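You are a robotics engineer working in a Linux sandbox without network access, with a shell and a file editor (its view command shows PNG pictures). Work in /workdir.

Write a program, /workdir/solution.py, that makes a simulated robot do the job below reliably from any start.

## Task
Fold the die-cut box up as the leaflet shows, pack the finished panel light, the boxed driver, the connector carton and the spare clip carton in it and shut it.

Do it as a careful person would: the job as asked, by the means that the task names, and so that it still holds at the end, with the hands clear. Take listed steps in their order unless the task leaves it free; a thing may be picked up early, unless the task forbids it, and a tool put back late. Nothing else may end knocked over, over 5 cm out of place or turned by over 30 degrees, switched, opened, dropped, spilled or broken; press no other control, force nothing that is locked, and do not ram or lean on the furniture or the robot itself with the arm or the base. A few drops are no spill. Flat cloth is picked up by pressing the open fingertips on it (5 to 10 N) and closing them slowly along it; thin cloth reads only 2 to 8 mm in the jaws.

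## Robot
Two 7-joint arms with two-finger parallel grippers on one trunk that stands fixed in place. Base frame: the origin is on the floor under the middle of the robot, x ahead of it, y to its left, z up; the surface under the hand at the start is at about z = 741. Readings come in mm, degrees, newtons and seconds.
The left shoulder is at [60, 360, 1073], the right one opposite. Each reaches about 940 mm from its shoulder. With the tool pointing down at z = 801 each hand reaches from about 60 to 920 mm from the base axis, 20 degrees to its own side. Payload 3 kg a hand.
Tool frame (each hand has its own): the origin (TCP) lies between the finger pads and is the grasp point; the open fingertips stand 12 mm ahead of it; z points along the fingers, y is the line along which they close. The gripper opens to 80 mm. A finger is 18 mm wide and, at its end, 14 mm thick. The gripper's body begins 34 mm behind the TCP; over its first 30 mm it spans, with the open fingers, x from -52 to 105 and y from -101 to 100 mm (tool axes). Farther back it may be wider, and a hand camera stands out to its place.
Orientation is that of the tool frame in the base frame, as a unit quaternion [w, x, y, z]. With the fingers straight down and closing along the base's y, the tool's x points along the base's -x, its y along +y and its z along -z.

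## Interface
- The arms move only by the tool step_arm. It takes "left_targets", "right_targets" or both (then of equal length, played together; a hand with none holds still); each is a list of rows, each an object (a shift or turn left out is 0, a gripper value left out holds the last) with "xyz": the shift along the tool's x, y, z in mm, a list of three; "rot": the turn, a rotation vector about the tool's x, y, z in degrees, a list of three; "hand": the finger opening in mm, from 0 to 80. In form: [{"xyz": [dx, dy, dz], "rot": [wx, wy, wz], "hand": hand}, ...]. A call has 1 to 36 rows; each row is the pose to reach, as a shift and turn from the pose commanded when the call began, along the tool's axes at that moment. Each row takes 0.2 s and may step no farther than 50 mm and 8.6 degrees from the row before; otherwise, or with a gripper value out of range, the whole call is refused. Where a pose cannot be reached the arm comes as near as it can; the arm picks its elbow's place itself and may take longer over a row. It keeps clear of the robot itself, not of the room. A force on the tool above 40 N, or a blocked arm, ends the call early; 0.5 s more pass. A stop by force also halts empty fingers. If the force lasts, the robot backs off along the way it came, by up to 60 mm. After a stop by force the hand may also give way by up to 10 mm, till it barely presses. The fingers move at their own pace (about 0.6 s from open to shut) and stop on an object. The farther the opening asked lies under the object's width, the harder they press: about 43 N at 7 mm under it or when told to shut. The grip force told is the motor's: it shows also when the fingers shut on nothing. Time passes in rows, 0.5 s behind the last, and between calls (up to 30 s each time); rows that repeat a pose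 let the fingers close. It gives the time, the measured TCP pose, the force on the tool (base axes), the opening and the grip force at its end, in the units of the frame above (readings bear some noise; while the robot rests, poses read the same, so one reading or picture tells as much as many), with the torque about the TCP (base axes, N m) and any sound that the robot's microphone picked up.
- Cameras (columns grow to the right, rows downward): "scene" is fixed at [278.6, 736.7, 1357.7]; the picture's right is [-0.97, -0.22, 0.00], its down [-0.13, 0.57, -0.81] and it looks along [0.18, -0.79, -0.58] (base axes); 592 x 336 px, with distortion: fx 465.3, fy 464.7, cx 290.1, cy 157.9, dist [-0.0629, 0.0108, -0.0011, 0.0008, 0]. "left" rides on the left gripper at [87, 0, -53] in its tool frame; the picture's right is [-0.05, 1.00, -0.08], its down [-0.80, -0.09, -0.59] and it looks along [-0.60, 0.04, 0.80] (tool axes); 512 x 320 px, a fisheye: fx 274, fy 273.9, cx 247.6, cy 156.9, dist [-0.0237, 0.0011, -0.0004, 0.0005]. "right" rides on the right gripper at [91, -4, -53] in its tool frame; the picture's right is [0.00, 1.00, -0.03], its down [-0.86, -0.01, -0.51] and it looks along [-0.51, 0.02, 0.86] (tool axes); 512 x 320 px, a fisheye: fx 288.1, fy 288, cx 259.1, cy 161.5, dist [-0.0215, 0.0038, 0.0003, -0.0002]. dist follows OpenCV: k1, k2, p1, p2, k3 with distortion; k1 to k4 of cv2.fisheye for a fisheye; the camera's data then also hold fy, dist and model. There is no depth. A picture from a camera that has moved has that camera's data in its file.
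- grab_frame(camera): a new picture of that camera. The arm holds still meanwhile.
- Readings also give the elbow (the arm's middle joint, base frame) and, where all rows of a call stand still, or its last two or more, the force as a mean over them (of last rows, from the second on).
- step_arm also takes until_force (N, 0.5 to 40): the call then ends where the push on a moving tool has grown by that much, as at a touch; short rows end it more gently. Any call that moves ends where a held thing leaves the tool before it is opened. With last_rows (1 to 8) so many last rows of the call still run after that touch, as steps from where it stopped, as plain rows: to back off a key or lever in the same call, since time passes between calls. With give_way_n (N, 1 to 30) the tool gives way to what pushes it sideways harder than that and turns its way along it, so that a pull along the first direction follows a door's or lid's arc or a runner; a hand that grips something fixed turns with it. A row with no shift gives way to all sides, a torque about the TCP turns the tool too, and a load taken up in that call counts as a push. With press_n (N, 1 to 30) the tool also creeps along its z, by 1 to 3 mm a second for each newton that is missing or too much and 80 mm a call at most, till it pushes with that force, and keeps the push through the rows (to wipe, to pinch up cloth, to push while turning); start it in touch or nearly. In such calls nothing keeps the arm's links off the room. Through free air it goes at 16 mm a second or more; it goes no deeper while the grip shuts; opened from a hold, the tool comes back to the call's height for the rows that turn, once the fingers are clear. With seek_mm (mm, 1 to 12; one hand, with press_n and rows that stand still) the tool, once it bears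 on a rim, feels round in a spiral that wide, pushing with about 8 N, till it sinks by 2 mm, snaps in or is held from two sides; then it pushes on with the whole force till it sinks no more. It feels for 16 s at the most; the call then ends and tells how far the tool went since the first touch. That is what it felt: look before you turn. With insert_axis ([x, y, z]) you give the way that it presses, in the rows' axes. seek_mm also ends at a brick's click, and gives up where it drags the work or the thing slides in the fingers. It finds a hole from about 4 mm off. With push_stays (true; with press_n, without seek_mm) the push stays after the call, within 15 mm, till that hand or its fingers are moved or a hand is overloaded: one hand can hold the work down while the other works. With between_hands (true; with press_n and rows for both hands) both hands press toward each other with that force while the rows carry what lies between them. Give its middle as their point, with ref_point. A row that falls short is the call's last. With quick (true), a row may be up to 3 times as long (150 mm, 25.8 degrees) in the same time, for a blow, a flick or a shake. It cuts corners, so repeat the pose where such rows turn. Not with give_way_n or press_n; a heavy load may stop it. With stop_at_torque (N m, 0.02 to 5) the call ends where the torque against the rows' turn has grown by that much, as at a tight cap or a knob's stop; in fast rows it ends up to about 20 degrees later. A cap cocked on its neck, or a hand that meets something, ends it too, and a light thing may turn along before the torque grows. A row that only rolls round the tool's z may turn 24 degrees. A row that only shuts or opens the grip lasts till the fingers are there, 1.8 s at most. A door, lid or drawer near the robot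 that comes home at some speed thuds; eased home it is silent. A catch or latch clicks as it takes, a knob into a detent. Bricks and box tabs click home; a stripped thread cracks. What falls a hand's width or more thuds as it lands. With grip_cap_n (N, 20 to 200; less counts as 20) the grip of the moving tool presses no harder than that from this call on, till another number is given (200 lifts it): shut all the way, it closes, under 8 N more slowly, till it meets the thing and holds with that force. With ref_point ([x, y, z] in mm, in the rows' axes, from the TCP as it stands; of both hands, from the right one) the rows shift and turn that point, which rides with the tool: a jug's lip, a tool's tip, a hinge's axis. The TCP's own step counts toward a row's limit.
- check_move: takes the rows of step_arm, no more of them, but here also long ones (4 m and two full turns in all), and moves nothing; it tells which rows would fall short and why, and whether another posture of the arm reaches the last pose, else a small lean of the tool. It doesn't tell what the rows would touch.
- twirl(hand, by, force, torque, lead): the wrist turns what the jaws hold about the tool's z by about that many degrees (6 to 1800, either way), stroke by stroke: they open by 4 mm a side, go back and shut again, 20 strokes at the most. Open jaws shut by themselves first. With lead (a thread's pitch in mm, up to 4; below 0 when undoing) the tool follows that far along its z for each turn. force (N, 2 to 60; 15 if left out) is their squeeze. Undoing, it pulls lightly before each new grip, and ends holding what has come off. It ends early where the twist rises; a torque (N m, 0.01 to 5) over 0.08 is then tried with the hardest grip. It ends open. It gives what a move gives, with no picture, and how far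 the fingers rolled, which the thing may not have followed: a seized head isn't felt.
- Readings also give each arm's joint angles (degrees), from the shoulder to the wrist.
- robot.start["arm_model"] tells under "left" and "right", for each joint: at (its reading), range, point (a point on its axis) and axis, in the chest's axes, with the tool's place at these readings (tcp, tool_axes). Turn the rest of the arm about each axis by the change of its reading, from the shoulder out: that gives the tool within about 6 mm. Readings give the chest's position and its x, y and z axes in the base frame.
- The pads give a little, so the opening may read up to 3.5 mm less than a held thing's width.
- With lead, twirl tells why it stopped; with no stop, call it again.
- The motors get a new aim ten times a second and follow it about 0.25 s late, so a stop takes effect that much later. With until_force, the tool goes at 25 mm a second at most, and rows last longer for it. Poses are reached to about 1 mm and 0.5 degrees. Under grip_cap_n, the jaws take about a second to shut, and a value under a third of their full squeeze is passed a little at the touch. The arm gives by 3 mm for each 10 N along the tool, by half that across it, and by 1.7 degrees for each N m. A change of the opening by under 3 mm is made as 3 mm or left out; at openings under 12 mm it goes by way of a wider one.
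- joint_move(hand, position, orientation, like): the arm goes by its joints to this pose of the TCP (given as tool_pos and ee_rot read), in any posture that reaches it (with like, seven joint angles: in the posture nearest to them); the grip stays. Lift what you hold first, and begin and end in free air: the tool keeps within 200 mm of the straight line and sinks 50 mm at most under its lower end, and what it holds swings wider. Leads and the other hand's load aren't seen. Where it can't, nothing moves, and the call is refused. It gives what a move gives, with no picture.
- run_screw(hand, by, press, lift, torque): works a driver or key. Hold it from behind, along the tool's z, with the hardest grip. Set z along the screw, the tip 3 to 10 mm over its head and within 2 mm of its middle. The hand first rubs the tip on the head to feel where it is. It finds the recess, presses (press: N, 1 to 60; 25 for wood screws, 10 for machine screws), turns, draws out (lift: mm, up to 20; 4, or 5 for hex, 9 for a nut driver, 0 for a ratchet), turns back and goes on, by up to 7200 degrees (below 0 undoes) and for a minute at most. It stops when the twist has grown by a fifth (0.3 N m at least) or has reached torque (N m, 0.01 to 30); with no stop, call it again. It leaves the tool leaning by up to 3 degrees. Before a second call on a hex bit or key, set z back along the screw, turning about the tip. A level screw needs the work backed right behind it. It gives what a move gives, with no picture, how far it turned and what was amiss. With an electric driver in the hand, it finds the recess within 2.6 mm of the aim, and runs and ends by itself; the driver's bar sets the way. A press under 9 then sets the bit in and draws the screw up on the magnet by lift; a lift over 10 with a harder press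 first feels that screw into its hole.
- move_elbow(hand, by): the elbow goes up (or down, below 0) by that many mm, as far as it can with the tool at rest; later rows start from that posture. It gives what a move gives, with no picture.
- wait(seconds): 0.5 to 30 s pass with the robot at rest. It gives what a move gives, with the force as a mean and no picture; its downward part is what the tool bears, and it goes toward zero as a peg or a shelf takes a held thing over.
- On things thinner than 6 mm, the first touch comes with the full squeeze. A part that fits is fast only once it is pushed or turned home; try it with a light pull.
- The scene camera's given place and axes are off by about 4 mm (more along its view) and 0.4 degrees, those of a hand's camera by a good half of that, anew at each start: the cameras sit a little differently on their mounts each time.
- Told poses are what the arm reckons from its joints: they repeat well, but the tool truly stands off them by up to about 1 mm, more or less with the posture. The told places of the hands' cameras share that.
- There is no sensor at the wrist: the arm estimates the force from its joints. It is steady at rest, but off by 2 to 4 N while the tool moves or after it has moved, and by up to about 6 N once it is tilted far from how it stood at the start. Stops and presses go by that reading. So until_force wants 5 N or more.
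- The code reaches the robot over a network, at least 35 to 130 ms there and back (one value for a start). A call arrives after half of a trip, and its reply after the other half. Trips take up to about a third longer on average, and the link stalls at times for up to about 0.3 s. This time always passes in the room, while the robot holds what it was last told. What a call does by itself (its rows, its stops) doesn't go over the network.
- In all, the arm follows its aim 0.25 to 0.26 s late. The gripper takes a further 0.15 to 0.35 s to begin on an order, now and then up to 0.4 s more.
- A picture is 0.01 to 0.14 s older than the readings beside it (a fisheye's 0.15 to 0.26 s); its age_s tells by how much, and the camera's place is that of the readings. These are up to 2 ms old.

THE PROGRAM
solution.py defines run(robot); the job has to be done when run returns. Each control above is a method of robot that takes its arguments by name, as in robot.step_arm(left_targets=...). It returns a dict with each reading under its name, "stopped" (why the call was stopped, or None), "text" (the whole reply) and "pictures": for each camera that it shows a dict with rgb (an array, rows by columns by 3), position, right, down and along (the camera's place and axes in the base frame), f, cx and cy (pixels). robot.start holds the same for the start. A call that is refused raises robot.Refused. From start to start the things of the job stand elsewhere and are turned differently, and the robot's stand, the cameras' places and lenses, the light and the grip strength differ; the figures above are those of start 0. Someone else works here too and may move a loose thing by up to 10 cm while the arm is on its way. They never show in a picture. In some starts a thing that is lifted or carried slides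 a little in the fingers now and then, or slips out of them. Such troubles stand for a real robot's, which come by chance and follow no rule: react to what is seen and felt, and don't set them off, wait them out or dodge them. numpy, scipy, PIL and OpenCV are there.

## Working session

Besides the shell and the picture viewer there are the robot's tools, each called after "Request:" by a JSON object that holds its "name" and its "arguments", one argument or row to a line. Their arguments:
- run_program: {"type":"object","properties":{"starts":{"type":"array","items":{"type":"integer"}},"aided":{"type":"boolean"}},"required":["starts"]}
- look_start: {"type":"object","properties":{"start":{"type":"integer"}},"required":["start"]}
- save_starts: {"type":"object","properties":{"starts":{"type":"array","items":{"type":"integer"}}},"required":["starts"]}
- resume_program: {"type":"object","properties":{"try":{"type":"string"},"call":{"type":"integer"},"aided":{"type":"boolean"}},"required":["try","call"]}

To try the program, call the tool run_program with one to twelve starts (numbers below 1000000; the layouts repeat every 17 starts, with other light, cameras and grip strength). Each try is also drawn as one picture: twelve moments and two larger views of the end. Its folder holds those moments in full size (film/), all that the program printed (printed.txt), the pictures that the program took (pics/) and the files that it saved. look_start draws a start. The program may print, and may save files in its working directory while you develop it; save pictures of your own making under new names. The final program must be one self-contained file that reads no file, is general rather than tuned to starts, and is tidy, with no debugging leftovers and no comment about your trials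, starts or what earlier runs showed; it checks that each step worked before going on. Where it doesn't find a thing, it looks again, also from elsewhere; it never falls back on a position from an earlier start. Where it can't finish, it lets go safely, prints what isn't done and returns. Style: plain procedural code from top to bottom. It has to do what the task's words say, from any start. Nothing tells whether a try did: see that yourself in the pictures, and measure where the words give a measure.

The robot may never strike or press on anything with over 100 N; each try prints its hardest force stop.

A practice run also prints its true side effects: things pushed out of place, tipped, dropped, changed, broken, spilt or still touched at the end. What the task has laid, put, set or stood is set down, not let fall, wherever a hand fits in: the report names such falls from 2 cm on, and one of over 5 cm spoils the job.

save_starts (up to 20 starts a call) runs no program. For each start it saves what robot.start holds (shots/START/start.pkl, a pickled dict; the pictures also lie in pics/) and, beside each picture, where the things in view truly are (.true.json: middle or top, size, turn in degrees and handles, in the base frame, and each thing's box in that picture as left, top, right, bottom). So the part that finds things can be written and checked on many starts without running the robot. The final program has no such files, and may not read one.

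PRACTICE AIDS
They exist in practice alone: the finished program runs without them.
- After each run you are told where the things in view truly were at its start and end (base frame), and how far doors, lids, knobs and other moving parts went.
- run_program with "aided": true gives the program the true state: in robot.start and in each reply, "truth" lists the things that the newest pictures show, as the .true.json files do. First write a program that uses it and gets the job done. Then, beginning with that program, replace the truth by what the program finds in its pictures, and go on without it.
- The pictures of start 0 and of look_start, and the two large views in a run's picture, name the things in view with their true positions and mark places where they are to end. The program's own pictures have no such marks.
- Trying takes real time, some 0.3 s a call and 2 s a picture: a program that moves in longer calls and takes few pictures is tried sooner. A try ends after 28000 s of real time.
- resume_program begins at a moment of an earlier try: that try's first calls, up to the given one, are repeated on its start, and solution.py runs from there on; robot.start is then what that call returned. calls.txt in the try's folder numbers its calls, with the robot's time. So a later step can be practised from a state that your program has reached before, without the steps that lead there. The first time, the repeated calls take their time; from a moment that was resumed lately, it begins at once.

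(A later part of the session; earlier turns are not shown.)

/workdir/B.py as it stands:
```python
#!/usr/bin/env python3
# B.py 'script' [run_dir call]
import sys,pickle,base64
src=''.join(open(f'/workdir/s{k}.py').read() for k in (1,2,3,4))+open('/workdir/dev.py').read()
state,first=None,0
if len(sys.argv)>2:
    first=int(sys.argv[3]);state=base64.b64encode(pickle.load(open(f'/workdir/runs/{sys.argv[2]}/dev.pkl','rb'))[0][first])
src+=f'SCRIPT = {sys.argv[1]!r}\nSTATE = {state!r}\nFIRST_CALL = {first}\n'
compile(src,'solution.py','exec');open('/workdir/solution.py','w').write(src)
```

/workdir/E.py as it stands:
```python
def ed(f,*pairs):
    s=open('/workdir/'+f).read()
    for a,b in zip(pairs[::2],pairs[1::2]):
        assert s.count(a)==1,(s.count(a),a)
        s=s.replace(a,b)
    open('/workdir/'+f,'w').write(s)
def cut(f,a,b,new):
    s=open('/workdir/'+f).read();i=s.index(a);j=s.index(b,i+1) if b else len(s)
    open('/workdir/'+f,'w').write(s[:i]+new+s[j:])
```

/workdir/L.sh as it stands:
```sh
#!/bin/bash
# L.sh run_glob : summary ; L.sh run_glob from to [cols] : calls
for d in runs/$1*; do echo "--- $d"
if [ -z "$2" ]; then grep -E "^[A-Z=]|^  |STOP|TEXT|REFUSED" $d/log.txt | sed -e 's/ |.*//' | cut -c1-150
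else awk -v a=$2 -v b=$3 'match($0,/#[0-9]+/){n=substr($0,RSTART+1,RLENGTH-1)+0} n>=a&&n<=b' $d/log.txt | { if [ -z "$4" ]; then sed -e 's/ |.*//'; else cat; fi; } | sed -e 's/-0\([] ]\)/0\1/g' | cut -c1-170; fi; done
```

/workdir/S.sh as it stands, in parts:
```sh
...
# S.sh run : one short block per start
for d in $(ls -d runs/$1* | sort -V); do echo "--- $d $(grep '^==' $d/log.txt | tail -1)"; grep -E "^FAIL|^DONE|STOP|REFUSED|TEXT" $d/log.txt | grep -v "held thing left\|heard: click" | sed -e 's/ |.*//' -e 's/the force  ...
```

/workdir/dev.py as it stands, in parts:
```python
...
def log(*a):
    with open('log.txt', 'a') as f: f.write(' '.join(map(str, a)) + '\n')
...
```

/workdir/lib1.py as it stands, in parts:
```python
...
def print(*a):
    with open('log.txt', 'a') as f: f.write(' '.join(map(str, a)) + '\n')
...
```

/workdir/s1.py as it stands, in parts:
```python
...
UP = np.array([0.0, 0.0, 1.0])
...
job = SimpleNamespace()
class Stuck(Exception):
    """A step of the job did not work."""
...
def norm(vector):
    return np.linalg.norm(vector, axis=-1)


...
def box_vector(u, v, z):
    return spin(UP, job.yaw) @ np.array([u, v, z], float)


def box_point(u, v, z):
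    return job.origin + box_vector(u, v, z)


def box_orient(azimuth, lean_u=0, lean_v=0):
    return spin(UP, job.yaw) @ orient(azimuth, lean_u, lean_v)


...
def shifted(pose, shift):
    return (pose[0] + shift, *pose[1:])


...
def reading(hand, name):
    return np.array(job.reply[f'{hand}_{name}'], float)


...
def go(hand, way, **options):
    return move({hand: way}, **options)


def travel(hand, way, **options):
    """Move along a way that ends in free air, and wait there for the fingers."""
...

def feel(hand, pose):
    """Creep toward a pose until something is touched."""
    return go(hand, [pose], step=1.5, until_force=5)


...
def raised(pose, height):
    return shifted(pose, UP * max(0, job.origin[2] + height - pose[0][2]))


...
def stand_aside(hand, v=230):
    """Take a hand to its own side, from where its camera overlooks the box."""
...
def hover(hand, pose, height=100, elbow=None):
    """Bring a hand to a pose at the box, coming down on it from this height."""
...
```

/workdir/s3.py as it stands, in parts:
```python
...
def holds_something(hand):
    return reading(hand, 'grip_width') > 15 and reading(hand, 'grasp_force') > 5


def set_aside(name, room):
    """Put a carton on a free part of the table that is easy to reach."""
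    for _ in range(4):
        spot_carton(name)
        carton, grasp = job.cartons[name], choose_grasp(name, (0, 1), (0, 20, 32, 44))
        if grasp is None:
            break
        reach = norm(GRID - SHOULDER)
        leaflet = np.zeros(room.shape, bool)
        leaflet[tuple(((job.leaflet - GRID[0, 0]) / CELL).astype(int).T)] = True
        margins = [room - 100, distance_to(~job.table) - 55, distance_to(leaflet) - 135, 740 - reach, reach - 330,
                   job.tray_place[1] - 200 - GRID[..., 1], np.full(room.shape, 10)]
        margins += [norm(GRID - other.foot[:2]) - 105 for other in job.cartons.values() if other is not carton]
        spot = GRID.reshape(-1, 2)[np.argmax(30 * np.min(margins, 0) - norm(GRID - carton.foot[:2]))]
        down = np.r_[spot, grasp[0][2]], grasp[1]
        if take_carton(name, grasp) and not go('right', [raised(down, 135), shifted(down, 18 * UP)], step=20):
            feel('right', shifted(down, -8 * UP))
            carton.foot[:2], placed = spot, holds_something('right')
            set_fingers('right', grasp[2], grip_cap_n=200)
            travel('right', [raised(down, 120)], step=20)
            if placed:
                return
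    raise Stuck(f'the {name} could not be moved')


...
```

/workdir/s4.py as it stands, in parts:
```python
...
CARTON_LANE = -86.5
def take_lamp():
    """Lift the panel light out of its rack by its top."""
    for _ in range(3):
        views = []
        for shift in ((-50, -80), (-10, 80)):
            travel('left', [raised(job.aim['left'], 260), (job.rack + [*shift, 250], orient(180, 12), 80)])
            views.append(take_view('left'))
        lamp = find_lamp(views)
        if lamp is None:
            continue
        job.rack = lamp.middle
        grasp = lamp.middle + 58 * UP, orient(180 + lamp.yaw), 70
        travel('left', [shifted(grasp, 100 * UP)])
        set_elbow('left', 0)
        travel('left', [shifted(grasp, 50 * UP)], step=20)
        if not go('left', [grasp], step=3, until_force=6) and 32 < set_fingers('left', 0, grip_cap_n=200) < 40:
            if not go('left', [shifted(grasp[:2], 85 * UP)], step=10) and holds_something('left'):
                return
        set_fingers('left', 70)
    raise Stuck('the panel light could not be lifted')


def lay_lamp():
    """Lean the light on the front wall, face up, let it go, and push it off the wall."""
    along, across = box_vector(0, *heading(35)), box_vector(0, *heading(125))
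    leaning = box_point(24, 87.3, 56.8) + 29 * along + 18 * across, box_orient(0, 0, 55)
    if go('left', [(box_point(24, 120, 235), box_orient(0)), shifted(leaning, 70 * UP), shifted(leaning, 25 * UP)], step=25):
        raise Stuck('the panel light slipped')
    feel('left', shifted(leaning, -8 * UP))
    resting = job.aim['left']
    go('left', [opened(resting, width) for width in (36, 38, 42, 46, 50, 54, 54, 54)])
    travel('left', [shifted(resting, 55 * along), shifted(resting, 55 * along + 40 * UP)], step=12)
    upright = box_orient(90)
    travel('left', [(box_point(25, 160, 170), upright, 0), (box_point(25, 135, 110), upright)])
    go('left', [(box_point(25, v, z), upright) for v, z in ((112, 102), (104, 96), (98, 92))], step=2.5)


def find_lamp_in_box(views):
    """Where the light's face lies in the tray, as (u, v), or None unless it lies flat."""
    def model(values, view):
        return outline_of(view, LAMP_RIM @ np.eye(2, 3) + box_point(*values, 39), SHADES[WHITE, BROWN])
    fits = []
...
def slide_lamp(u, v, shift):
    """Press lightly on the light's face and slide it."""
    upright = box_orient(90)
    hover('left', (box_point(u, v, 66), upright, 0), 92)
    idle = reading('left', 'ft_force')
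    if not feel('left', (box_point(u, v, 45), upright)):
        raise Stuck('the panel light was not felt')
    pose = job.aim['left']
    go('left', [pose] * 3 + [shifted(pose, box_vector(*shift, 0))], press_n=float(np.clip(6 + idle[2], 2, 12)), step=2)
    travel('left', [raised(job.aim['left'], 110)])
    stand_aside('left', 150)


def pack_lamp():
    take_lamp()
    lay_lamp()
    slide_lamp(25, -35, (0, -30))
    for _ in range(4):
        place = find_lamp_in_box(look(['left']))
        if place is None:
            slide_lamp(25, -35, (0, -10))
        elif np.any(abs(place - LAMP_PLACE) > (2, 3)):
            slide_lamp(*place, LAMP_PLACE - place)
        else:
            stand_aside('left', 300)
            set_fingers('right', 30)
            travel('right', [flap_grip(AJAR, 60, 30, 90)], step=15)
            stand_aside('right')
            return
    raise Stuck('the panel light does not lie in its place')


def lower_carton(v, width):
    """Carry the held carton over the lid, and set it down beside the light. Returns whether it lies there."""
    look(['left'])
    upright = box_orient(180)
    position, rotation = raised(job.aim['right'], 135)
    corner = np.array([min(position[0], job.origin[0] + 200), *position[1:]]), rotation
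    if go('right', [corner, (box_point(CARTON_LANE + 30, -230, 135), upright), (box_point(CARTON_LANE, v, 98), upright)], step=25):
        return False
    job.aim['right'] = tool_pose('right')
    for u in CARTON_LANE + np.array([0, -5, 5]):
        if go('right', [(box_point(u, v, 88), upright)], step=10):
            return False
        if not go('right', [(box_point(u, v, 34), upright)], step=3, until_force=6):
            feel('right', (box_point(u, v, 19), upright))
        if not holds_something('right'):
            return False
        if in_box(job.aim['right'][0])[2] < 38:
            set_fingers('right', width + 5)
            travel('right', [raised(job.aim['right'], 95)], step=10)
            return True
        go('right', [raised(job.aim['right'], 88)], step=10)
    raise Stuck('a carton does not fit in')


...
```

View /workdir/v/a.png

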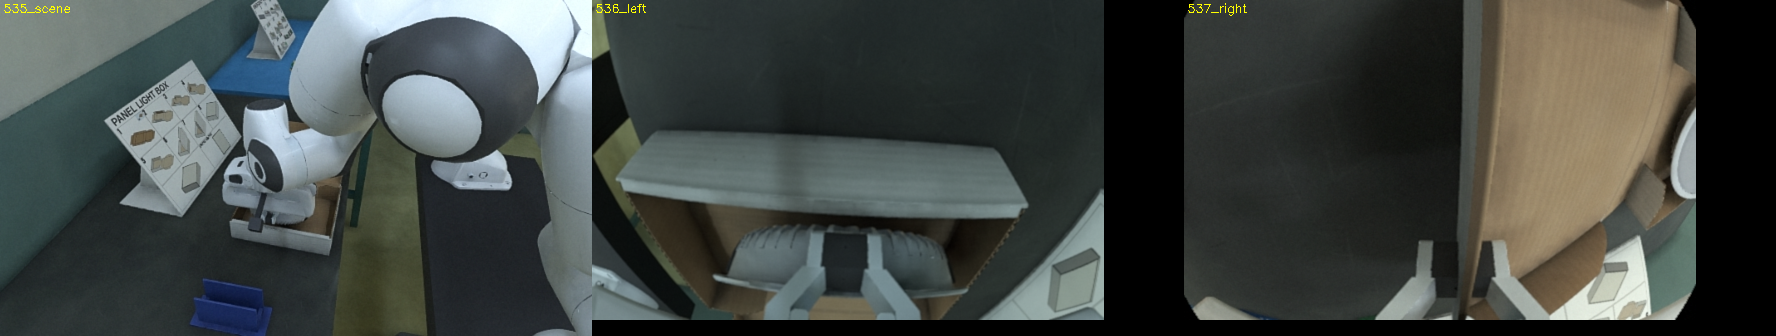

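```bash
cd /workdir && for s in 22 26 29 17; do echo "-- $s"; grep -n -B2 -A1 "passed its limit" runs/082_start$s/log.txt | sed -e 's/ |.*//' -e 's/the force on the tool passed its limit at//' -e 's/^[0-9]*[-:]//' | cut -c1-140; done
```

```text
-- 22
 #532 hover l [24.5 -35.9 66.3] e[-0 -1 0] F[-0 0 2] w0.0/21.3 o[-1 2 0] 
 #533 slide_lam l [25.0 -35.0 55.0] e[0 -0 10] F[-2 -1 1] w0.0/20.4 o[-1 1 0] touch
 #534 slide_lam l [24.7 -46.3 51.7] e[-0 19 -3] F[-2 -0 2] w10.0/0.0 o[-1 1 0] STOP in row 11 (left hand):  40 N (the readings are from
 #535 slide_lam l [24.9 -45.7 110.0] e[0 1 0] F[-1 -1 0] w0.0/0.1 o[-0 -0 -0] 
-- 26
 #560 hover l [25.6 -34.9 65.4] e[1 0 -1] F[0 1 1] w0.0/16.6 o[-0 3 -0] 
 #561 slide_lam l [25.5 -35.3 54.7] e[0 -0 10] F[0 1 0] w0.0/17.3 o[0 3 -0] touch
 #562 slide_lam l [24.7 -40.8 51.1] e[-1 24 -4] F[1 1 2] w9.8/0.2 o[-0 3 -0] STOP in row 8 (left hand):  40 N (the readings are from 
 #563 slide_lam l [24.7 -40.5 109.9] e[0 0 -0] F[0 1 0] w0.0/0.1 o[0 3 -1] 
-- 29
 #360 lock_fron l [0.3 94.5 28.2] e[0 -0 0] F[-5 1 11] w9.2/19.9 o[0 1 0] 
 #361 lock_fron l [0.2 94.5 26.9] e[-0 -0 -1] F[-9 3 21] w9.5/19.6 o[0 1 1] 
 #362 lock_fron l [1.7 94.5 22.8] e[2 0 -4] F[-1 -1 0] w9.5/19.3 o[0 -0 0] STOP in row 9 (left hand):  42 N (the readings are from 
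 #362 TEXT heard: click, click
-
 #542 hover l [21.1 -15.3 91.8] e[1 -1 -0] F[-0 0 -0] w0.0/29.7 o[3 2 3] 
 #543 hover l [20.3 -13.5 66.2] e[-0 1 0] F[-0 -0 0] w0.0/29.8 o[1 1 1] 
 #544 slide_lam l [21.0 -14.1 50.9] e[0 0 6] F[0 -0 1] w0.0/0.1 o[2 0 2] STOP in row 14 (left hand):  40 N (the readings are from
 #545 slide_lam l [25.1 -11.0 50.8] e[0 -1 -0] F[-1 -3 5] w0.0/0.6 o[1 1 2] 
-- 17
 #35 take_cart r [-134.6 -419.5 134.9] e[-0 0 -0] F[-1 1 1] w29.1/18.4 o[0 0 -0] 
 #36 set_aside r [-55.5 -598.0 38.8] e[-0 0 1] F[0 -2 0] w29.1/18.2 o[-0 1 1] 
 #37 set_aside r [-55.1 -598.1 20.1] e[-0 0 8] F[-1 -0 0] w29.1/18.8 o[0 -1 1] STOP in row 15 (right hand):  40 N (the readings are fro
 #38 set_aside r [-55.1 -598.1 20.2] e[0 0 0] F[-1 -1 0] w49.9/0.1 o[0 -1 1] 
-
 #216 lift_edge r [139.9 -10.5 15.7] e[4 -0 2] F[11 -1 -0] w61.4/5.6 o[-7 2 21] 
 #217 lift_edge r [139.0 -10.8 15.5] e[6 -1 1] F[12 -0 1] w61.6/6.4 o[-7 2 22] 
 #218 lift_edge r [138.2 -11.3 15.5] e[7 -1 1] F[3 -1 0] w60.1/0.9 o[-1 1 4] STOP in row 2 (left hand):  40 N (the readings are from 
 #219 lift_edge r [150.0 -10.0 50.2] e[0 -0 1] F[-2 2 -1] w59.8/0.0 o[1 -1 4] 
```

```bash
cd /workdir && cat > mv.py <<'EOF'
import glob,re,sys,numpy as np
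for d in sorted(glob.glob('runs/'+sys.argv[1]+'*')):
    last={};out=[];ctx=''
    for l in open(d+'/log.txt'):
        if l.startswith('=='):
            ctx=l.split(' t=')[0][3:]
        m=re.match(r'FIND (.{9}) \[(-?\d+) (-?\d+)\]',l) or re.match(r'FIND (lamp) (-?\d+) (-?\d+)',l) or re.match(r'(LOOK) #\d+ [a-z]+ (?:[\d.]+ )?\[(-?\d+) (-?\d+)',l)
        if re.match(r' #\d+ set_aside',l): last.pop(ctx.split(' ',2)[2][:9],None)
        if re.match(r' #\d+ (slide_bla|shift_tra)',l): last.pop('LOOK',None)
        if m:
            p=np.array([float(m[2]),float(m[3])])
            if m[1] in last and np.linalg.norm(p-last[m[1]])>15: out.append(f'{m[1]} {np.linalg.norm(p-last[m[1]]):.0f} @{ctx[:18]}')
            last[m[1]]=p
        if 'thud' in l: out.append('THUD '+l.split()[0])
    if out: print(d[5:],'; '.join(out))
EOF
python3 mv.py 073; python3 mv.py 077; python3 mv.py 082
```

```text
073_start5 LOOK 20 @#468 stand_up wing
073_start7 spare cli 70 @#26 set_aside spar
077_start0 boxed dri 75 @#26 set_aside boxe
077_start6 spare cli 87 @#616 pack_carton s
082_start17 spare cli 52 @#39 set_aside spar; THUD #648; connector 71 @#636 pack_carton c
082_start20 spare cli 65 @#26 set_aside spar
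082_start22 THUD #614; spare cli 64 @#602 pack_carton s
082_start26 spare cli 56 @#39 set_aside spar
```

```bash
cd /workdir && python3 - <<'EOF'
from E import *
ed('s1.py','''def feel(hand, pose):
    """Creep toward a pose until something is touched."""
    return go(hand, [pose], step=1.5, until_force=5)''','''def feel(hand, pose, step=1.5):
    """Creep toward a pose until something is touched."""
    return go(hand, [pose], step=step, until_force=5)''')
ed('s3.py',"feel('right', shifted(down, -8 * UP))","feel('right', shifted(down, -8 * UP), 1)")
ed('s4.py','''    """Lean the light on the front wall, face up, let it go, and push it off the wall."""''','''    """Stand the light in the tray, leaning on the front wall with its face up, and let it go."""''',
'''step=12)
    upright = box_orient(90)
    travel('left', [(box_point(25, 160, 170), upright, 0), (box_point(25, 135, 110), upright)])
    go('left', [(box_point(25, v, z), upright) for v, z in ((112, 102), (104, 96), (98, 92))], step=2.5)
''','''step=12)


def lower_lamp():
    """Push the leaning light off the wall by its upper rim, and let it down as the fingers draw back."""
    upright = box_orient(90)
    travel('left', [(box_point(25, 160, 170), upright, 0), (box_point(25, 135, 110), upright)])
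    way = (112, 102), (104, 96), (98, 92), (91, 89), (100, 82), (125, 82)
    go('left', [(box_point(25, v, z), upright) for v, z in way], step=2.5)
''',
'''    """Press lightly on the light's face and slide it."""
    upright = box_orient(90)
    hover('left', (box_point(u, v, 66), upright, 0), 92)
    idle = reading('left', 'ft_force')
    if not feel('left', (box_point(u, v, 45), upright)):
        raise Stuck('the panel light was not felt')
    pose = job.aim['left']
    go('left', [pose] * 3 + [shifted(pose, box_vector(*shift, 0))], press_n=float(np.clip(6 + idle[2], 2, 12)), step=2)
    travel('left', [raised(job.aim['left'], 110)])
    stand_aside('left', 150)
''','''    """Press lightly on the light's face and slide it. Returns whether the face was felt."""
    upright = box_orient(90)
    hover('left', (box_point(u, v, 66), upright, 0), 135)
    idle = reading('left', 'ft_force')
    felt = feel('left', (box_point(u, v, 45), upright), 1)
    if felt:
        way = [job.aim['left']] * 3 + [shifted(job.aim['left'], box_vector(*shift, 0))]
        go('left', way, press_n=float(np.clip(6 + idle[2], 2, 12)), step=1.5)
    travel('left', [raised(job.aim['left'], 135)])
    stand_aside('left', 150)
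    return felt
''',
'''    slide_lamp(25, -35, (0, -30))
    for _ in range(4):''','''    for _ in range(3):
        lower_lamp()
        if slide_lamp(25, -35, (0, -23)):
            break
    for _ in range(5):''',
"feel('right', (box_point(u, v, 19), upright))","feel('right', (box_point(u, v, 19), upright), 1)")
EOF
./B.py "lay_lamp(); lower_lamp(); peek('a',('scene','left','right')); things('after lay'); trace(cams=('scene',)); slide_lamp(25,-35,(0,-23))" 082_start30 473
```

```text
(no output)
```

Request:
{"name": "resume_program", "arguments": {
  "try": "082_start30",
  "call": 473,
  "aided": true
}}

```text
start 30: the program ran to its end; ended at 973 s after 29 calls; force stops 0; side effects: pz box flap is still touched; picture: runs/085_start30/film.png
truly, at the start (base frame, mm): die-cut box middle [561.0, 4.0, 749.0], turned -178.0 degrees; finished panel light middle [555.0, 278.0, 836.0], turned 2.0 degrees; die-cut box inside top [561.0, 2.0, 751.0], turned -178.0 degrees; boxed driver middle [723.0, -574.0, 759.0], turned -124.0 degrees; connector carton middle [515.0, -452.0, 758.0], turned -122.0 degrees; spare clip carton middle [748.0, -425.0, 758.0], turned -171.0 degrees; die-cut box lid flap middle [572.0, -354.0, 749.0], turned to 0.0 degrees (shut 90.0, open 0.0); die-cut box right side middle [415.0, 0.0, 749.0], turned to 0.0 degrees (shut 90.0, open 0.0); die-cut box right front ear middle [411.0, 123.0, 749.0], turned to -0.0 degrees (shut 90.0, open 0.0); spring clip middle [483.0, 270.0, 836.0], turned to -0.0 degrees (shut 0.0, open 140.0); die-cut box lid middle [569.0, -239.0, 749.0], turned to 0.0 degrees (shut 90.0, open 0.0); die-cut box right lid wing middle [433.0, -247.0, 749.0], turned to 0.0 degrees (shut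 90.0, open 0.0); die-cut box front wall middle [557.0, 128.0, 749.0], turned to -0.0 degrees (shut 90.0, open 0.0); die-cut box right back ear middle [419.0, -124.0, 749.0], turned to 0.0 degrees (shut 90.0, open 0.0); die-cut box left lid wing middle [705.0, -239.0, 749.0], turned to 0.0 degrees (shut 90.0, open 0.0); die-cut box wall top middle [556.0, 158.0, 749.0], turned to -0.0 degrees (shut 90.0, open 0.0)
truly, at the end (base frame, mm): die-cut box middle [511.0, -19.0, 749.0], turned -180.0 degrees; finished panel light middle [532.0, -36.0, 768.0], turned -179.0 degrees; die-cut box inside top [511.0, -21.0, 751.0], turned -180.0 degrees; boxed driver middle [723.0, -574.0, 759.0], turned -124.0 degrees; connector carton middle [504.0, -561.0, 758.0], turned -122.0 degrees; spare clip carton middle [748.0, -425.0, 758.0], turned -171.0 degrees; die-cut box lid flap middle [511.0, -355.0, 822.0], turned to 60.4 degrees (shut 90.0, open 0.0); die-cut box lid middle [511.0, -259.0, 782.0], turned to -1.6 degrees (shut 90.0, open 0.0); die-cut box right lid wing middle [396.0, -258.0, 803.0], turned to 88.7 degrees (shut 90.0, open 0.0); die-cut box left lid wing middle [627.0, -258.0, 803.0], turned to 89.1 degrees (shut 90.0, open 0.0); die-cut box wall top middle [511.0, 75.0, 803.0], turned to 80.1 degrees (shut 90.0, open 0.0); die-cut box front wall middle [511.0, 79.0, 776.0], turned to 89.5 degrees (shut 90.0, open 0.0); die-cut box inner wall middle [511.0, 72.0, 777.0], turned to 99.0 degrees (shut 90.0, open 0.0); die-cut box left front ear middle [602.0, 75.0, 776.0], turned to 89.6 degrees (shut 90.0, open 0.0); die-cut box back wall middle [511.0, -143.0, 756.0], turned to 13.9 degrees (shut 90.0, open 0.0); die-cut box right back ear middle [421.0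, -114.0, 776.0], turned to 88.6 degrees (shut 90.0, open 0.0)
truly, parts that move: die-cut box lid flap turns from 90 (shut) to 0 (open) degrees: 0 at the start, 0 to 60.5 on the way, 60.4 at the end; die-cut box right side turns from 90 (shut) to 0 (open) degrees: 0 at the start, 0 to 89.9 on the way, 89.9 at the end; die-cut box right front ear turns from 90 (shut) to 0 (open) degrees: -0 at the start, -0 to -0 on the way, -0 at the end; spring clip turns from 0 (shut) to 140 (open) degrees: -0 at the start, -0 to -0 on the way, -0 at the end; die-cut box lid turns from 90 (shut) to 0 (open) degrees: 0 at the start, -1.6 to 0 on the way, -1.6 at the end; die-cut box right lid wing turns from 90 (shut) to 0 (open) degrees: 0 at the start, 0 to 88.8 on the way, 88.7 at the end; die-cut box front wall turns from 90 (shut) to 0 (open) degrees: -0 at the start, -0 to 89.6 on the way, 89.5 at the end; die-cut box right back ear turns from 90 (shut) to 0 (open) degrees: 0 at the start, 0 to 88.6 on the way, 88.6 at the end
```

```bash
cd /workdir && ./L.sh 085 478 495 | cut -c1-120
```

```text
--- runs/085_start30
 #478 lower_lam l [25.2 134.5 110.3] e[0 0 0] F[2 1 1] w0.0/22.1 o[1 2 0] 
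 #479 lower_lam l [24.7 125.8 81.3] e[0 1 -1] F[3 0 1] w0.0/21.7 o[1 1 0] 
PEEK a t=952 front=89.5 ledge=80.1 inner=99.0 lid=-1.6 flap=60.4 fs=88.7 fw=89.1 ffe=89.6 ns=89.9 nw=88.7
  after lay finished  [24 5 21] yaw -179 tilt 180
  after lay boxed dri [214 -555 12] yaw -124 tilt 0
  after lay connector [-5 -541 11] yaw -122 tilt 0
  after lay spare cli [239 -406 11] yaw -171 tilt 0
 #483 outer l [24.7 -33.8 134.5] e[0 1 -1] F[3 0 1] w0.0/21.9 o[1 1 0] 
   at [24 5 21] yaw -179 tilt 180
 #485 outer l [25.4 -35.2 65.8] e[0 0 0] F[3 0 1] w0.0/22.1 o[1 3 0] 
   at [24 5 21] yaw -179 tilt 180
 #487 outer l [25.7 -35.3 50.7] e[1 0 6] F[2 1 2] w0.0/21.3 o[1 2 0] touch
   at [24 5 21] yaw -179 tilt 180
 #489 outer l [25.9 -57.5 50.9] e[0 1 0] F[2 3 8] w0.0/22.5 o[2 2 0] 
   at [25 -17 21] yaw -179 tilt 180
 #491 outer l [24.6 -58.1 131.7] e[-1 -1 -3] F[1 1 4] w0.0/22.2 o[1 3 0] 
   at [25 -17 21] yaw -179 tilt 180
 #493 outer l [23.9 134.8 151.3] e[-1 0 0] F[1 -1 2] w0.0/21.9 o[1 1 1] 
   at [25 -16 21] yaw -179 tilt 180
 #495 set_elbow l [23.9 135.1 151.1] e[0 0 0] F[1 1 1] w0.0/22.3 o[0 3 0] 
```

```bash
cd /workdir && python3 - <<'EOF'
from E import *
ed('s4.py',"slide_lamp(25, -35, (0, -23))","slide_lamp(25, -35, (0, -16))",
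'''    if go('right', [corner, (box_point(CARTON_LANE + 30, -230, 135), upright), (box_point(CARTON_LANE, v, 98), upright)], step=25):
        return False
''','''    way = [corner, (box_point(CARTON_LANE + 30, -230, 135), upright), (box_point(CARTON_LANE, v, 98), upright)]
    if go('right', way, step=25) or not holds_something('right'):
        return False
''')
EOF
./B.py "rest()"
```

```text
(no output)
```

Request:
{"name": "run_program", "arguments": {
  "starts": [35,38,40,41,42,47,48,49,51,53,54,56],
  "aided": true
}}

```text
start 35: the program ran to its end; ended at 1170 s after 577 calls; force stops 0; side effects: pz box flap is still touched; picture: runs/086_start35/film.png
truly, at the start (base frame, mm): die-cut box middle [594.0, -30.0, 741.0], turned 175.0 degrees; finished panel light middle [540.0, 247.0, 828.0], turned -3.0 degrees; die-cut box inside top [593.0, -32.0, 742.0], turned 175.0 degrees; boxed driver middle [390.0, -475.0, 750.0], turned -179.0 degrees; connector carton middle [488.0, -505.0, 749.0], turned 40.0 degrees; spare clip carton middle [769.0, -539.0, 749.0], turned 174.0 degrees; die-cut box left front ear middle [750.0, 79.0, 741.0], turned to 0.0 degrees (shut 90.0, open 0.0); die-cut box front wall middle [605.0, 93.0, 741.0], turned to -0.0 degrees (shut 90.0, open 0.0); die-cut box left side middle [739.0, -44.0, 741.0], turned to 0.0 degrees (shut 90.0, open 0.0); spring clip middle [612.0, 238.0, 827.0], turned to -0.0 degrees (shut 0.0, open 140.0); die-cut box wall top middle [608.0, 123.0, 741.0], turned to -0.0 degrees (shut 90.0, open 0.0); die-cut box inner wall middle [610.0, 152.0, 741.0], turned to -0.0 degrees (shut 90.0, open 0.0); die-cut box left back ear middle [728.0, -167.0, 741.0], turned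 to 0.0 degrees (shut 90.0, open 0.0); die-cut box back wall middle [582.0, -154.0, 741.0], turned to -0.0 degrees (shut 90.0, open 0.0); box leaflet middle [897.0, -160.0, 872.0], turned -93.0 degrees; die-cut box right front ear middle [460.0, 106.0, 741.0], turned to 0.0 degrees (shut 90.0, open 0.0)
truly, at the end (base frame, mm): die-cut box middle [503.0, -53.0, 741.0], turned 180.0 degrees; finished panel light middle [530.0, -62.0, 760.0], turned -179.0 degrees; die-cut box inside top [503.0, -54.0, 742.0], turned 180.0 degrees; boxed driver middle [388.0, -581.0, 750.0], turned -179.0 degrees; connector carton middle [504.0, -592.0, 749.0], turned 42.0 degrees; spare clip carton middle [769.0, -539.0, 749.0], turned 174.0 degrees; die-cut box lid flap middle [503.0, -389.0, 814.0], turned to 60.3 degrees (shut 90.0, open 0.0); die-cut box lid middle [503.0, -292.0, 773.0], turned to -1.5 degrees (shut 90.0, open 0.0); die-cut box right lid wing middle [387.0, -291.0, 795.0], turned to 88.7 degrees (shut 90.0, open 0.0); die-cut box left lid wing middle [618.0, -291.0, 795.0], turned to 89.3 degrees (shut 90.0, open 0.0); die-cut box wall top middle [503.0, 42.0, 794.0], turned to 80.0 degrees (shut 90.0, open 0.0); die-cut box front wall middle [503.0, 45.0, 767.0], turned to 89.6 degrees (shut 90.0, open 0.0); die-cut box inner wall middle [503.0, 38.0, 769.0], turned to 99.1 degrees (shut 90.0, open 0.0); die-cut box left front ear middle [594.0, 42.0, 768.0], turned to 89.6 degrees (shut 90.0, open 0.0); die-cut box back wall middle [503.0, -176.0, 747.0], turned to 13.9 degrees (shut 90.0, open 0.0); die-cut box right front ear middle [413.0, 42.0, 767.0], turned to 89.6 degrees (shut 90.0, open 0.0)
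truly, parts that move: die-cut box left front ear turns from 90 (shut) to 0 (open) degrees: 0 at the start, -22 to 167.5 on the way, 89.6 at the end; die-cut box front wall turns from 90 (shut) to 0 (open) degrees: -0 at the start, -0 to 91 on the way, 89.6 at the end; die-cut box left side turns from 90 (shut) to 0 (open) degrees: 0 at the start, 0 to 144.9 on the way, 88.7 at the end; spring clip turns from 0 (shut) to 140 (open) degrees: -0 at the start, -0 to -0 on the way, -0 at the end; die-cut box wall top turns from 90 (shut) to 0 (open) degrees: -0 at the start, -0 to 96.3 on the way, 80 at the end; die-cut box inner wall turns from 90 (shut) to 0 (open) degrees: -0 at the start, -8.8 to 109.6 on the way, 99.1 at the end; die-cut box left back ear turns from 90 (shut) to 0 (open) degrees: 0 at the start, -22 to 168.3 on the way, 90.1 at the end; die-cut box back wall turns from 90 (shut) to 0 (open) degrees: -0 at the start, -0.1 to 14 on the way, 13.9 at the end

start 38: the program ran to its end; ended at 1425 s after 719 calls; force stops 1, the hardest at 40 N; side effects: none; picture: runs/086_start38/film.png
truly, at the start (base frame, mm): die-cut box middle [590.0, -99.0, 746.0], turned 151.0 degrees; finished panel light middle [666.0, 219.0, 833.0], turned -6.0 degrees; die-cut box inside top [590.0, -101.0, 747.0], turned 151.0 degrees; boxed driver middle [640.0, -439.0, 755.0], turned -131.0 degrees; connector carton middle [473.0, -512.0, 754.0], turned -135.0 degrees; spare clip carton middle [716.0, -553.0, 754.0], turned 139.0 degrees; spring clip middle [593.0, 221.0, 833.0], turned to -0.0 degrees (shut 0.0, open 140.0); die-cut box right front ear middle [523.0, 80.0, 746.0], turned to 0.0 degrees (shut 90.0, open 0.0); die-cut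 box right side middle [463.0, -28.0, 746.0], turned to 0.0 degrees (shut 90.0, open 0.0); die-cut box lid flap middle [416.0, -412.0, 746.0], turned to 0.0 degrees (shut 90.0, open 0.0); die-cut box front wall middle [651.0, 9.0, 746.0], turned to -0.0 degrees (shut 90.0, open 0.0); die-cut box left lid wing middle [589.0, -381.0, 746.0], turned to 0.0 degrees (shut 90.0, open 0.0); die-cut box lid middle [472.0, -312.0, 746.0], turned to 0.0 degrees (shut 90.0, open 0.0); die-cut box wall top middle [666.0, 35.0, 746.0], turned to -0.0 degrees (shut 90.0, open 0.0); die-cut box inner wall middle [680.0, 61.0, 746.0], turned to -0.0 degrees (shut 90.0, open 0.0); spring clip middle [737.0, 206.0, 833.0], turned to -0.0 degrees (shut 0.0, open 140.0)
truly, at the end (base frame, mm): die-cut box wall top middle [571.0, 26.0, 800.0], turned to 79.5 degrees (shut 90.0, open 0.0); die-cut box front wall middle [571.0, 29.0, 773.0], turned to 89.6 degrees (shut 90.0, open 0.0); die-cut box back wall middle [572.0, -167.0, 773.0], turned to 87.6 degrees (shut 90.0, open 0.0); die-cut box inner wall middle [571.0, 22.0, 774.0], turned to 99.6 degrees (shut 90.0, open 0.0); die-cut box lid flap middle [571.0, 18.0, 777.0], turned to 87.5 degrees (shut 90.0, open 0.0); die-cut box lid middle [571.0, -76.0, 799.0], turned to 92.3 degrees (shut 90.0, open 0.0); die-cut box left side middle [691.0, -68.0, 773.0], turned to 89.3 degrees (shut 90.0, open 0.0); die-cut box right lid wing middle [456.0, -73.0, 778.0], turned to 89.0 degrees (shut 90.0, open 0.0); die-cut box right side middle [452.0, -69.0, 773.0], turned to 90.0 degrees (shut 90.0, open 0.0); box leaflet middle [950.0, -113.0, 877.0], turned -90.0 degrees
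truly, parts that move: spring clip turns from 0 (shut) to 140 (open) degrees: -0 at the start, -0 to -0 on the way, -0 at the end; die-cut box right front ear turns from 90 (shut) to 0 (open) degrees: 0 at the start, -22 to 170 on the way, 89.6 at the end; die-cut box right side turns from 90 (shut) to 0 (open) degrees: 0 at the start, -0.1 to 144.8 on the way, 90 at the end; die-cut box lid flap turns from 90 (shut) to 0 (open) degrees: 0 at the start, -1.3 to 101.9 on the way, 87.5 at the end; die-cut box front wall turns from 90 (shut) to 0 (open) degrees: -0 at the start, -0 to 90.7 on the way, 89.6 at the end; die-cut box left lid wing turns from 90 (shut) to 0 (open) degrees: 0 at the start, 0 to 164.2 on the way, 87.9 at the end; die-cut box lid turns from 90 (shut) to 0 (open) degrees: 0 at the start, -1.6 to 92.3 on the way, 92.3 at the end; die-cut box wall top turns from 90 (shut) to 0 (open) degrees: -0 at the start, -0 to 96.9 on the way, 79.5 at the end

start 40: the program ran to its end; ended at 1319 s after 665 calls; force stops 0; side effects: none; picture: runs/086_start40/film.png
truly, at the start (base frame, mm): die-cut box middle [651.0, 77.0, 735.0], turned 142.0 degrees; finished panel light middle [642.0, 366.0, 822.0], turned 2.0 degrees; die-cut box inside top [650.0, 76.0, 737.0], turned 142.0 degrees; boxed driver middle [883.0, -453.0, 745.0], turned -113.0 degrees; connector carton middle [514.0, -429.0, 744.0], turned 28.0 degrees; spare clip carton middle [698.0, -463.0, 744.0], turned 30.0 degrees; spring clip middle [570.0, 358.0, 822.0], turned to -0.0 degrees (shut 0.0, open 140.0); die-cut box right side middle [536.0, 167.0, 735.0], turned to 0.0 degrees (shut 90.0, open 0.0); die-cut box right front ear middle [612.0, 264.0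, 735.0], turned to 0.0 degrees (shut 90.0, open 0.0); spring clip middle [715.0, 362.0, 822.0], turned to -0.0 degrees (shut 0.0, open 140.0); die-cut box front wall middle [728.0, 175.0, 735.0], turned to -0.0 degrees (shut 90.0, open 0.0); die-cut box left lid wing middle [607.0, -201.0, 735.0], turned to 0.0 degrees (shut 90.0, open 0.0); die-cut box wall top middle [746.0, 199.0, 735.0], turned to -0.0 degrees (shut 90.0, open 0.0); die-cut box right back ear middle [460.0, 69.0, 735.0], turned to 0.0 degrees (shut 90.0, open 0.0); die-cut box inner wall middle [764.0, 222.0, 735.0], turned to -0.0 degrees (shut 90.0, open 0.0); die-cut box lid flap middle [432.0, -206.0, 735.0], turned to 0.0 degrees (shut 90.0, open 0.0)
truly, at the end (base frame, mm): die-cut box wall top middle [580.0, 105.0, 789.0], turned to 80.5 degrees (shut 90.0, open 0.0); die-cut box front wall middle [580.0, 108.0, 762.0], turned to 89.5 degrees (shut 90.0, open 0.0); die-cut box back wall middle [585.0, -88.0, 762.0], turned to 87.7 degrees (shut 90.0, open 0.0); die-cut box inner wall middle [580.0, 101.0, 764.0], turned to 98.7 degrees (shut 90.0, open 0.0); die-cut box lid flap middle [581.0, 97.0, 764.0], turned to 86.9 degrees (shut 90.0, open 0.0); die-cut box lid middle [583.0, 3.0, 787.0], turned to 92.9 degrees (shut 90.0, open 0.0); die-cut box left side middle [702.0, 13.0, 762.0], turned to 89.4 degrees (shut 90.0, open 0.0); die-cut box right side middle [463.0, 8.0, 762.0], turned to 89.9 degrees (shut 90.0, open 0.0)
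truly, parts that move: spring clip turns from 0 (shut) to 140 (open) degrees: -0 at the start, -0 to -0 on the way, -0 at the end; die-cut box right side turns from 90 (shut) to 0 (open) degrees: 0 at the start, 0 to 142.8 on the way, 89.9 at the end; die-cut box right front ear turns from 90 (shut) to 0 (open) degrees: 0 at the start, -16.6 to 168.3 on the way, 89.6 at the end; spring clip turns from 0 (shut) to 140 (open) degrees: -0 at the start, -0 to -0 on the way, -0 at the end; die-cut box front wall turns from 90 (shut) to 0 (open) degrees: -0 at the start, -0 to 90.7 on the way, 89.5 at the end; die-cut box left lid wing turns from 90 (shut) to 0 (open) degrees: 0 at the start, 0 to 166 on the way, 89.4 at the end; die-cut box wall top turns from 90 (shut) to 0 (open) degrees: -0 at the start, -0 to 97.5 on the way, 80.5 at the end; die-cut box right back ear turns from 90 (shut) to 0 (open) degrees: 0 at the start, -16.6 to 169.9 on the way, 89.5 at the end

start 41: the program ran to its end; ended at 1352 s after 672 calls; force stops 0; side effects: none; picture: runs/086_start41/film.png
truly, at the start (base frame, mm): die-cut box middle [545.0, 85.0, 734.0], turned -161.0 degrees; finished panel light middle [536.0, 384.0, 821.0], turned 6.0 degrees; die-cut box inside top [545.0, 84.0, 735.0], turned -161.0 degrees; boxed driver middle [865.0, -284.0, 743.0], turned -160.0 degrees; connector carton middle [652.0, -403.0, 742.0], turned -48.0 degrees; spare clip carton middle [490.0, -290.0, 742.0], turned 127.0 degrees; die-cut box right lid wing middle [499.0, -193.0, 734.0], turned to 0.0 degrees (shut 90.0, open 0.0); spring clip middle [464.0, 370.0, 821.0], turned to -0.0 degrees (shut 0.0, open 140.0); spring clip middle [609.0, 385.0, 821.0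], turned to -0.0 degrees (shut 0.0, open 140.0); die-cut box front wall middle [503.0, 202.0, 734.0], turned to -0.0 degrees (shut 90.0, open 0.0); die-cut box wall top middle [493.0, 231.0, 734.0], turned to -0.0 degrees (shut 90.0, open 0.0); die-cut box inner wall middle [483.0, 258.0, 734.0], turned to -0.0 degrees (shut 90.0, open 0.0); die-cut box right back ear middle [448.0, -80.0, 734.0], turned to 0.0 degrees (shut 90.0, open 0.0); die-cut box left front ear middle [641.0, 250.0, 734.0], turned to 0.0 degrees (shut 90.0, open 0.0); die-cut box lid middle [626.0, -144.0, 734.0], turned to 0.0 degrees (shut 90.0, open 0.0); die-cut box lid flap middle [664.0, -252.0, 734.0], turned to 0.0 degrees (shut 90.0, open 0.0)
truly, at the end (base frame, mm): die-cut box wall top middle [511.0, 107.0, 788.0], turned to 79.9 degrees (shut 90.0, open 0.0); die-cut box front wall middle [511.0, 110.0, 761.0], turned to 89.6 degrees (shut 90.0, open 0.0); die-cut box back wall middle [519.0, -87.0, 761.0], turned to 87.6 degrees (shut 90.0, open 0.0); die-cut box lid flap middle [512.0, 98.0, 766.0], turned to 87.7 degrees (shut 90.0, open 0.0); die-cut box inner wall middle [512.0, 103.0, 762.0], turned to 99.2 degrees (shut 90.0, open 0.0); die-cut box lid middle [516.0, 5.0, 788.0], turned to 92.0 degrees (shut 90.0, open 0.0); die-cut box left side middle [635.0, 17.0, 761.0], turned to 89.2 degrees (shut 90.0, open 0.0); die-cut box right lid wing middle [400.0, 4.0, 767.0], turned to 88.8 degrees (shut 90.0, open 0.0); die-cut box right side middle [396.0, 7.0, 761.0], turned to 89.8 degrees (shut 90.0, open 0.0); box leaflet middle [899.0, 32.0, 865.0], turned -83.0 degrees
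truly, parts that move: die-cut box right lid wing turns from 90 (shut) to 0 (open) degrees: 0 at the start, -1.1 to 165.6 on the way, 88.8 at the end; spring clip turns from 0 (shut) to 140 (open) degrees: -0 at the start, -0 to -0 on the way, -0 at the end; spring clip turns from 0 (shut) to 140 (open) degrees: -0 at the start, -0 to -0 on the way, -0 at the end; die-cut box front wall turns from 90 (shut) to 0 (open) degrees: -0 at the start, -0 to 90.9 on the way, 89.6 at the end; die-cut box wall top turns from 90 (shut) to 0 (open) degrees: -0 at the start, -0 to 97.3 on the way, 79.9 at the end; die-cut box inner wall turns from 90 (shut) to 0 (open) degrees: -0 at the start, -9.3 to 109.9 on the way, 99.2 at the end; die-cut box right back ear turns from 90 (shut) to 0 (open) degrees: 0 at the start, -21.3 to 167.9 on the way, 89.5 at the end; die-cut box left front ear turns from 90 (shut) to 0 (open) degrees: 0 at the start, -23 to 168.5 on the way, 89.6 at the end

start 42: the program ran to its end; ended at 748 s after 384 calls; force stops 0; side effects: none; picture: runs/086_start42/film.png
truly, at the start (base frame, mm): die-cut box middle [607.0, 23.0, 734.0], turned 169.0 degrees; finished panel light middle [624.0, 336.0, 821.0], turned 0.0 degrees; die-cut box inside top [606.0, 21.0, 735.0], turned 169.0 degrees; boxed driver middle [572.0, -496.0, 743.0], turned -91.0 degrees; connector carton middle [840.0, -404.0, 742.0], turned 8.0 degrees; spare clip carton middle [561.0, -387.0, 742.0], turned 99.0 degrees; die-cut box right lid wing middle [427.0, -194.0, 734.0], turned to 0.0 degrees (shut 90.0, open 0.0); die-cut box lid middle [562.0, -216.0, 734.0], turned to 0.0 degrees (shut 90.0, open 0.0); die-cut box lid flap middle [540.0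, -329.0, 734.0], turned to 0.0 degrees (shut 90.0, open 0.0); die-cut box right back ear middle [440.0, -71.0, 734.0], turned to 0.0 degrees (shut 90.0, open 0.0); die-cut box back wall middle [584.0, -99.0, 734.0], turned to -0.0 degrees (shut 90.0, open 0.0); die-cut box right side middle [463.0, 50.0, 734.0], turned to 0.0 degrees (shut 90.0, open 0.0); die-cut box right front ear middle [486.0, 171.0, 734.0], turned to 0.0 degrees (shut 90.0, open 0.0); die-cut box left lid wing middle [695.0, -245.0, 734.0], turned to 0.0 degrees (shut 90.0, open 0.0); spring clip middle [551.0, 330.0, 820.0], turned to -0.0 degrees (shut 0.0, open 140.0); die-cut box front wall middle [630.0, 145.0, 734.0], turned to -0.0 degrees (shut 90.0, open 0.0)
truly, at the end (base frame, mm): die-cut box middle [559.0, 75.0, 734.0], turned 174.0 degrees; finished panel light middle [624.0, 336.0, 821.0], turned 0.0 degrees; die-cut box inside top [559.0, 73.0, 735.0], turned 174.0 degrees; boxed driver middle [565.0, -538.0, 743.0], turned -98.0 degrees; connector carton middle [787.0, -424.0, 742.0], turned 8.0 degrees; spare clip carton middle [688.0, -484.0, 742.0], turned 99.0 degrees; die-cut box inner wall middle [570.0, 180.0, 790.0], turned to 53.7 degrees (shut 90.0, open 0.0); die-cut box wall top middle [573.0, 205.0, 778.0], turned to 55.6 degrees (shut 90.0, open 0.0); spring clip middle [551.0, 330.0, 820.0], turned to -0.0 degrees (shut 0.0, open 140.0); spring clip middle [696.0, 330.0, 820.0], turned to -0.0 degrees (shut 0.0, open 140.0); die-cut box front wall middle [571.0, 189.0, 754.0], turned to 50.2 degrees (shut 90.0, open 0.0); die-cut box left front ear middle [661.0, 161.0, 763.0], turned to 86.9 degrees (shut 90.0, open 0.0); die-cut box lid flap middle [522.0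, -281.0, 734.0], turned to 0.1 degrees (shut 90.0, open 0.0); die-cut box right front ear middle [476.0, 180.0, 764.0], turned to 86.7 degrees (shut 90.0, open 0.0); die-cut box lid middle [534.0, -167.0, 734.0], turned to -0.0 degrees (shut 90.0, open 0.0); die-cut box left lid wing middle [669.0, -184.0, 734.0], turned to 0.1 degrees (shut 90.0, open 0.0)
truly, parts that move: die-cut box right lid wing turns from 90 (shut) to 0 (open) degrees: 0 at the start, 0 to 0.1 on the way, 0 at the end; die-cut box lid turns from 90 (shut) to 0 (open) degrees: 0 at the start, -1 to 0.2 on the way, -0 at the end; die-cut box lid flap turns from 90 (shut) to 0 (open) degrees: 0 at the start, 0 to 0.1 on the way, 0.1 at the end; die-cut box right back ear turns from 90 (shut) to 0 (open) degrees: 0 at the start, -20.9 to 170.3 on the way, 89.9 at the end; die-cut box back wall turns from 90 (shut) to 0 (open) degrees: -0 at the start, -2 to 0.1 on the way, -2 at the end; die-cut box right side turns from 90 (shut) to 0 (open) degrees: 0 at the start, 0 to 144.4 on the way, 83.2 at the end; die-cut box right front ear turns from 90 (shut) to 0 (open) degrees: 0 at the start, -20.9 to 172 on the way, 86.7 at the end; die-cut box left lid wing turns from 90 (shut) to 0 (open) degrees: 0 at the start, 0 to 0.1 on the way, 0.1 at the end

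start 47: the program ran to its end; ended at 730 s after 358 calls; force stops 1, the hardest at 40 N; side effects: none; picture: runs/086_start47/film.png
truly, at the start (base frame, mm): die-cut box middle [561.0, 4.0, 731.0], turned -178.0 degrees; finished panel light middle [555.0, 278.0, 818.0], turned 2.0 degrees; die-cut box inside top [561.0, 2.0, 733.0], turned -178.0 degrees; boxed driver middle [723.0, -574.0, 741.0], turned -124.0 degrees; connector carton middle [515.0, -452.0, 740.0], turned -122.0 degrees; spare clip carton middle [748.0, -425.0, 740.0], turned -171.0 degrees; spring clip middle [483.0, 270.0, 818.0], turned to -0.0 degrees (shut 0.0, open 140.0); die-cut box lid flap middle [572.0, -354.0, 731.0], turned to 0.0 degrees (shut 90.0, open 0.0); die-cut box right front ear middle [411.0, 123.0, 731.0], turned to -0.0 degrees (shut 90.0, open 0.0); die-cut box right side middle [415.0, 0.0, 731.0], turned to 0.0 degrees (shut 90.0, open 0.0); die-cut box front wall middle [557.0, 128.0, 731.0], turned to -0.0 degrees (shut 90.0, open 0.0); die-cut box wall top middle [556.0, 158.0, 731.0], turned to -0.0 degrees (shut 90.0, open 0.0); die-cut box inner wall middle [556.0, 187.0, 731.0], turned to -0.0 degrees (shut 90.0, open 0.0); spring clip middle [628.0, 275.0, 818.0], turned to -0.0 degrees (shut 0.0, open 140.0); die-cut box lid middle [569.0, -239.0, 731.0], turned to 0.0 degrees (shut 90.0, open 0.0); die-cut box right lid wing middle [433.0, -247.0, 731.0], turned to 0.0 degrees (shut 90.0, open 0.0)
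truly, at the end (base frame, mm): die-cut box middle [505.0, -67.0, 732.0], turned 174.0 degrees; finished panel light middle [555.0, 278.0, 818.0], turned 2.0 degrees; die-cut box inside top [505.0, -69.0, 733.0], turned 174.0 degrees; boxed driver middle [723.0, -574.0, 741.0], turned -124.0 degrees; connector carton middle [514.0, -560.0, 740.0], turned -122.0 degrees; spare clip carton middle [748.0, -425.0, 740.0], turned -171.0 degrees; spring clip middle [483.0, 270.0, 818.0], turned to -0.0 degrees (shut 0.0, open 140.0); spring clip middle [628.0, 275.0, 818.0], turned to -0.0 degrees (shut 0.0, open 140.0); die-cut box wall top middle [514.0, 27.0, 785.0], turned to 77.0 degrees (shut 90.0, open 0.0); die-cut box lid middle [481.0, -309.0, 732.0], turned to -0.0 degrees (shut 90.0, open 0.0); die-cut box front wall middle [514.0, 30.0, 758.0], turned to 89.6 degrees (shut 90.0, open 0.0); die-cut box inner wall middle [514.0, 23.0, 760.0], turned to 102.0 degrees (shut 90.0, open 0.0); die-cut box left front ear middle [604.0, 18.0, 759.0], turned to 89.6 degrees (shut 90.0, open 0.0); die-cut box left back ear middle [586.0, -170.0, 759.0], turned to 89.6 degrees (shut 90.0, open 0.0); die-cut box left lid wing middle [616.0, -326.0, 732.0], turned to 0.1 degrees (shut 90.0, open 0.0); die-cut box back wall middle [493.0, -191.0, 732.0], turned to 0.0 degrees (shut 90.0, open 0.0)
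truly, parts that move: spring clip turns from 0 (shut) to 140 (open) degrees: -0 at the start, -0 to -0 on the way, -0 at the end; die-cut box lid flap turns from 90 (shut) to 0 (open) degrees: 0 at the start, 0 to 0 on the way, 0 at the end; die-cut box right front ear turns from 90 (shut) to 0 (open) degrees: -0 at the start, -19.2 to 170.3 on the way, 89.6 at the end; die-cut box right side turns from 90 (shut) to 0 (open) degrees: 0 at the start, 0 to 143.8 on the way, 88.6 at the end; die-cut box front wall turns from 90 (shut) to 0 (open) degrees: -0 at the start, -0.1 to 91.1 on the way, 89.6 at the end; die-cut box wall top turns from 90 (shut) to 0 (open) degrees: -0 at the start, -0 to 98.3 on the way, 77 at the end; die-cut box inner wall turns from 90 (shut) to 0 (open) degrees: -0 at the start, -8.4 to 109.8 on the way, 102 at the end; spring clip turns from 0 (shut) to 140 (open) degrees: -0 at the start, -0 to -0 on the way, -0 at the end

start 48: the program ran to its end; ended at 1347 s after 669 calls; force stops 1, the hardest at 40 N; side effects: none; picture: runs/086_start48/film.png
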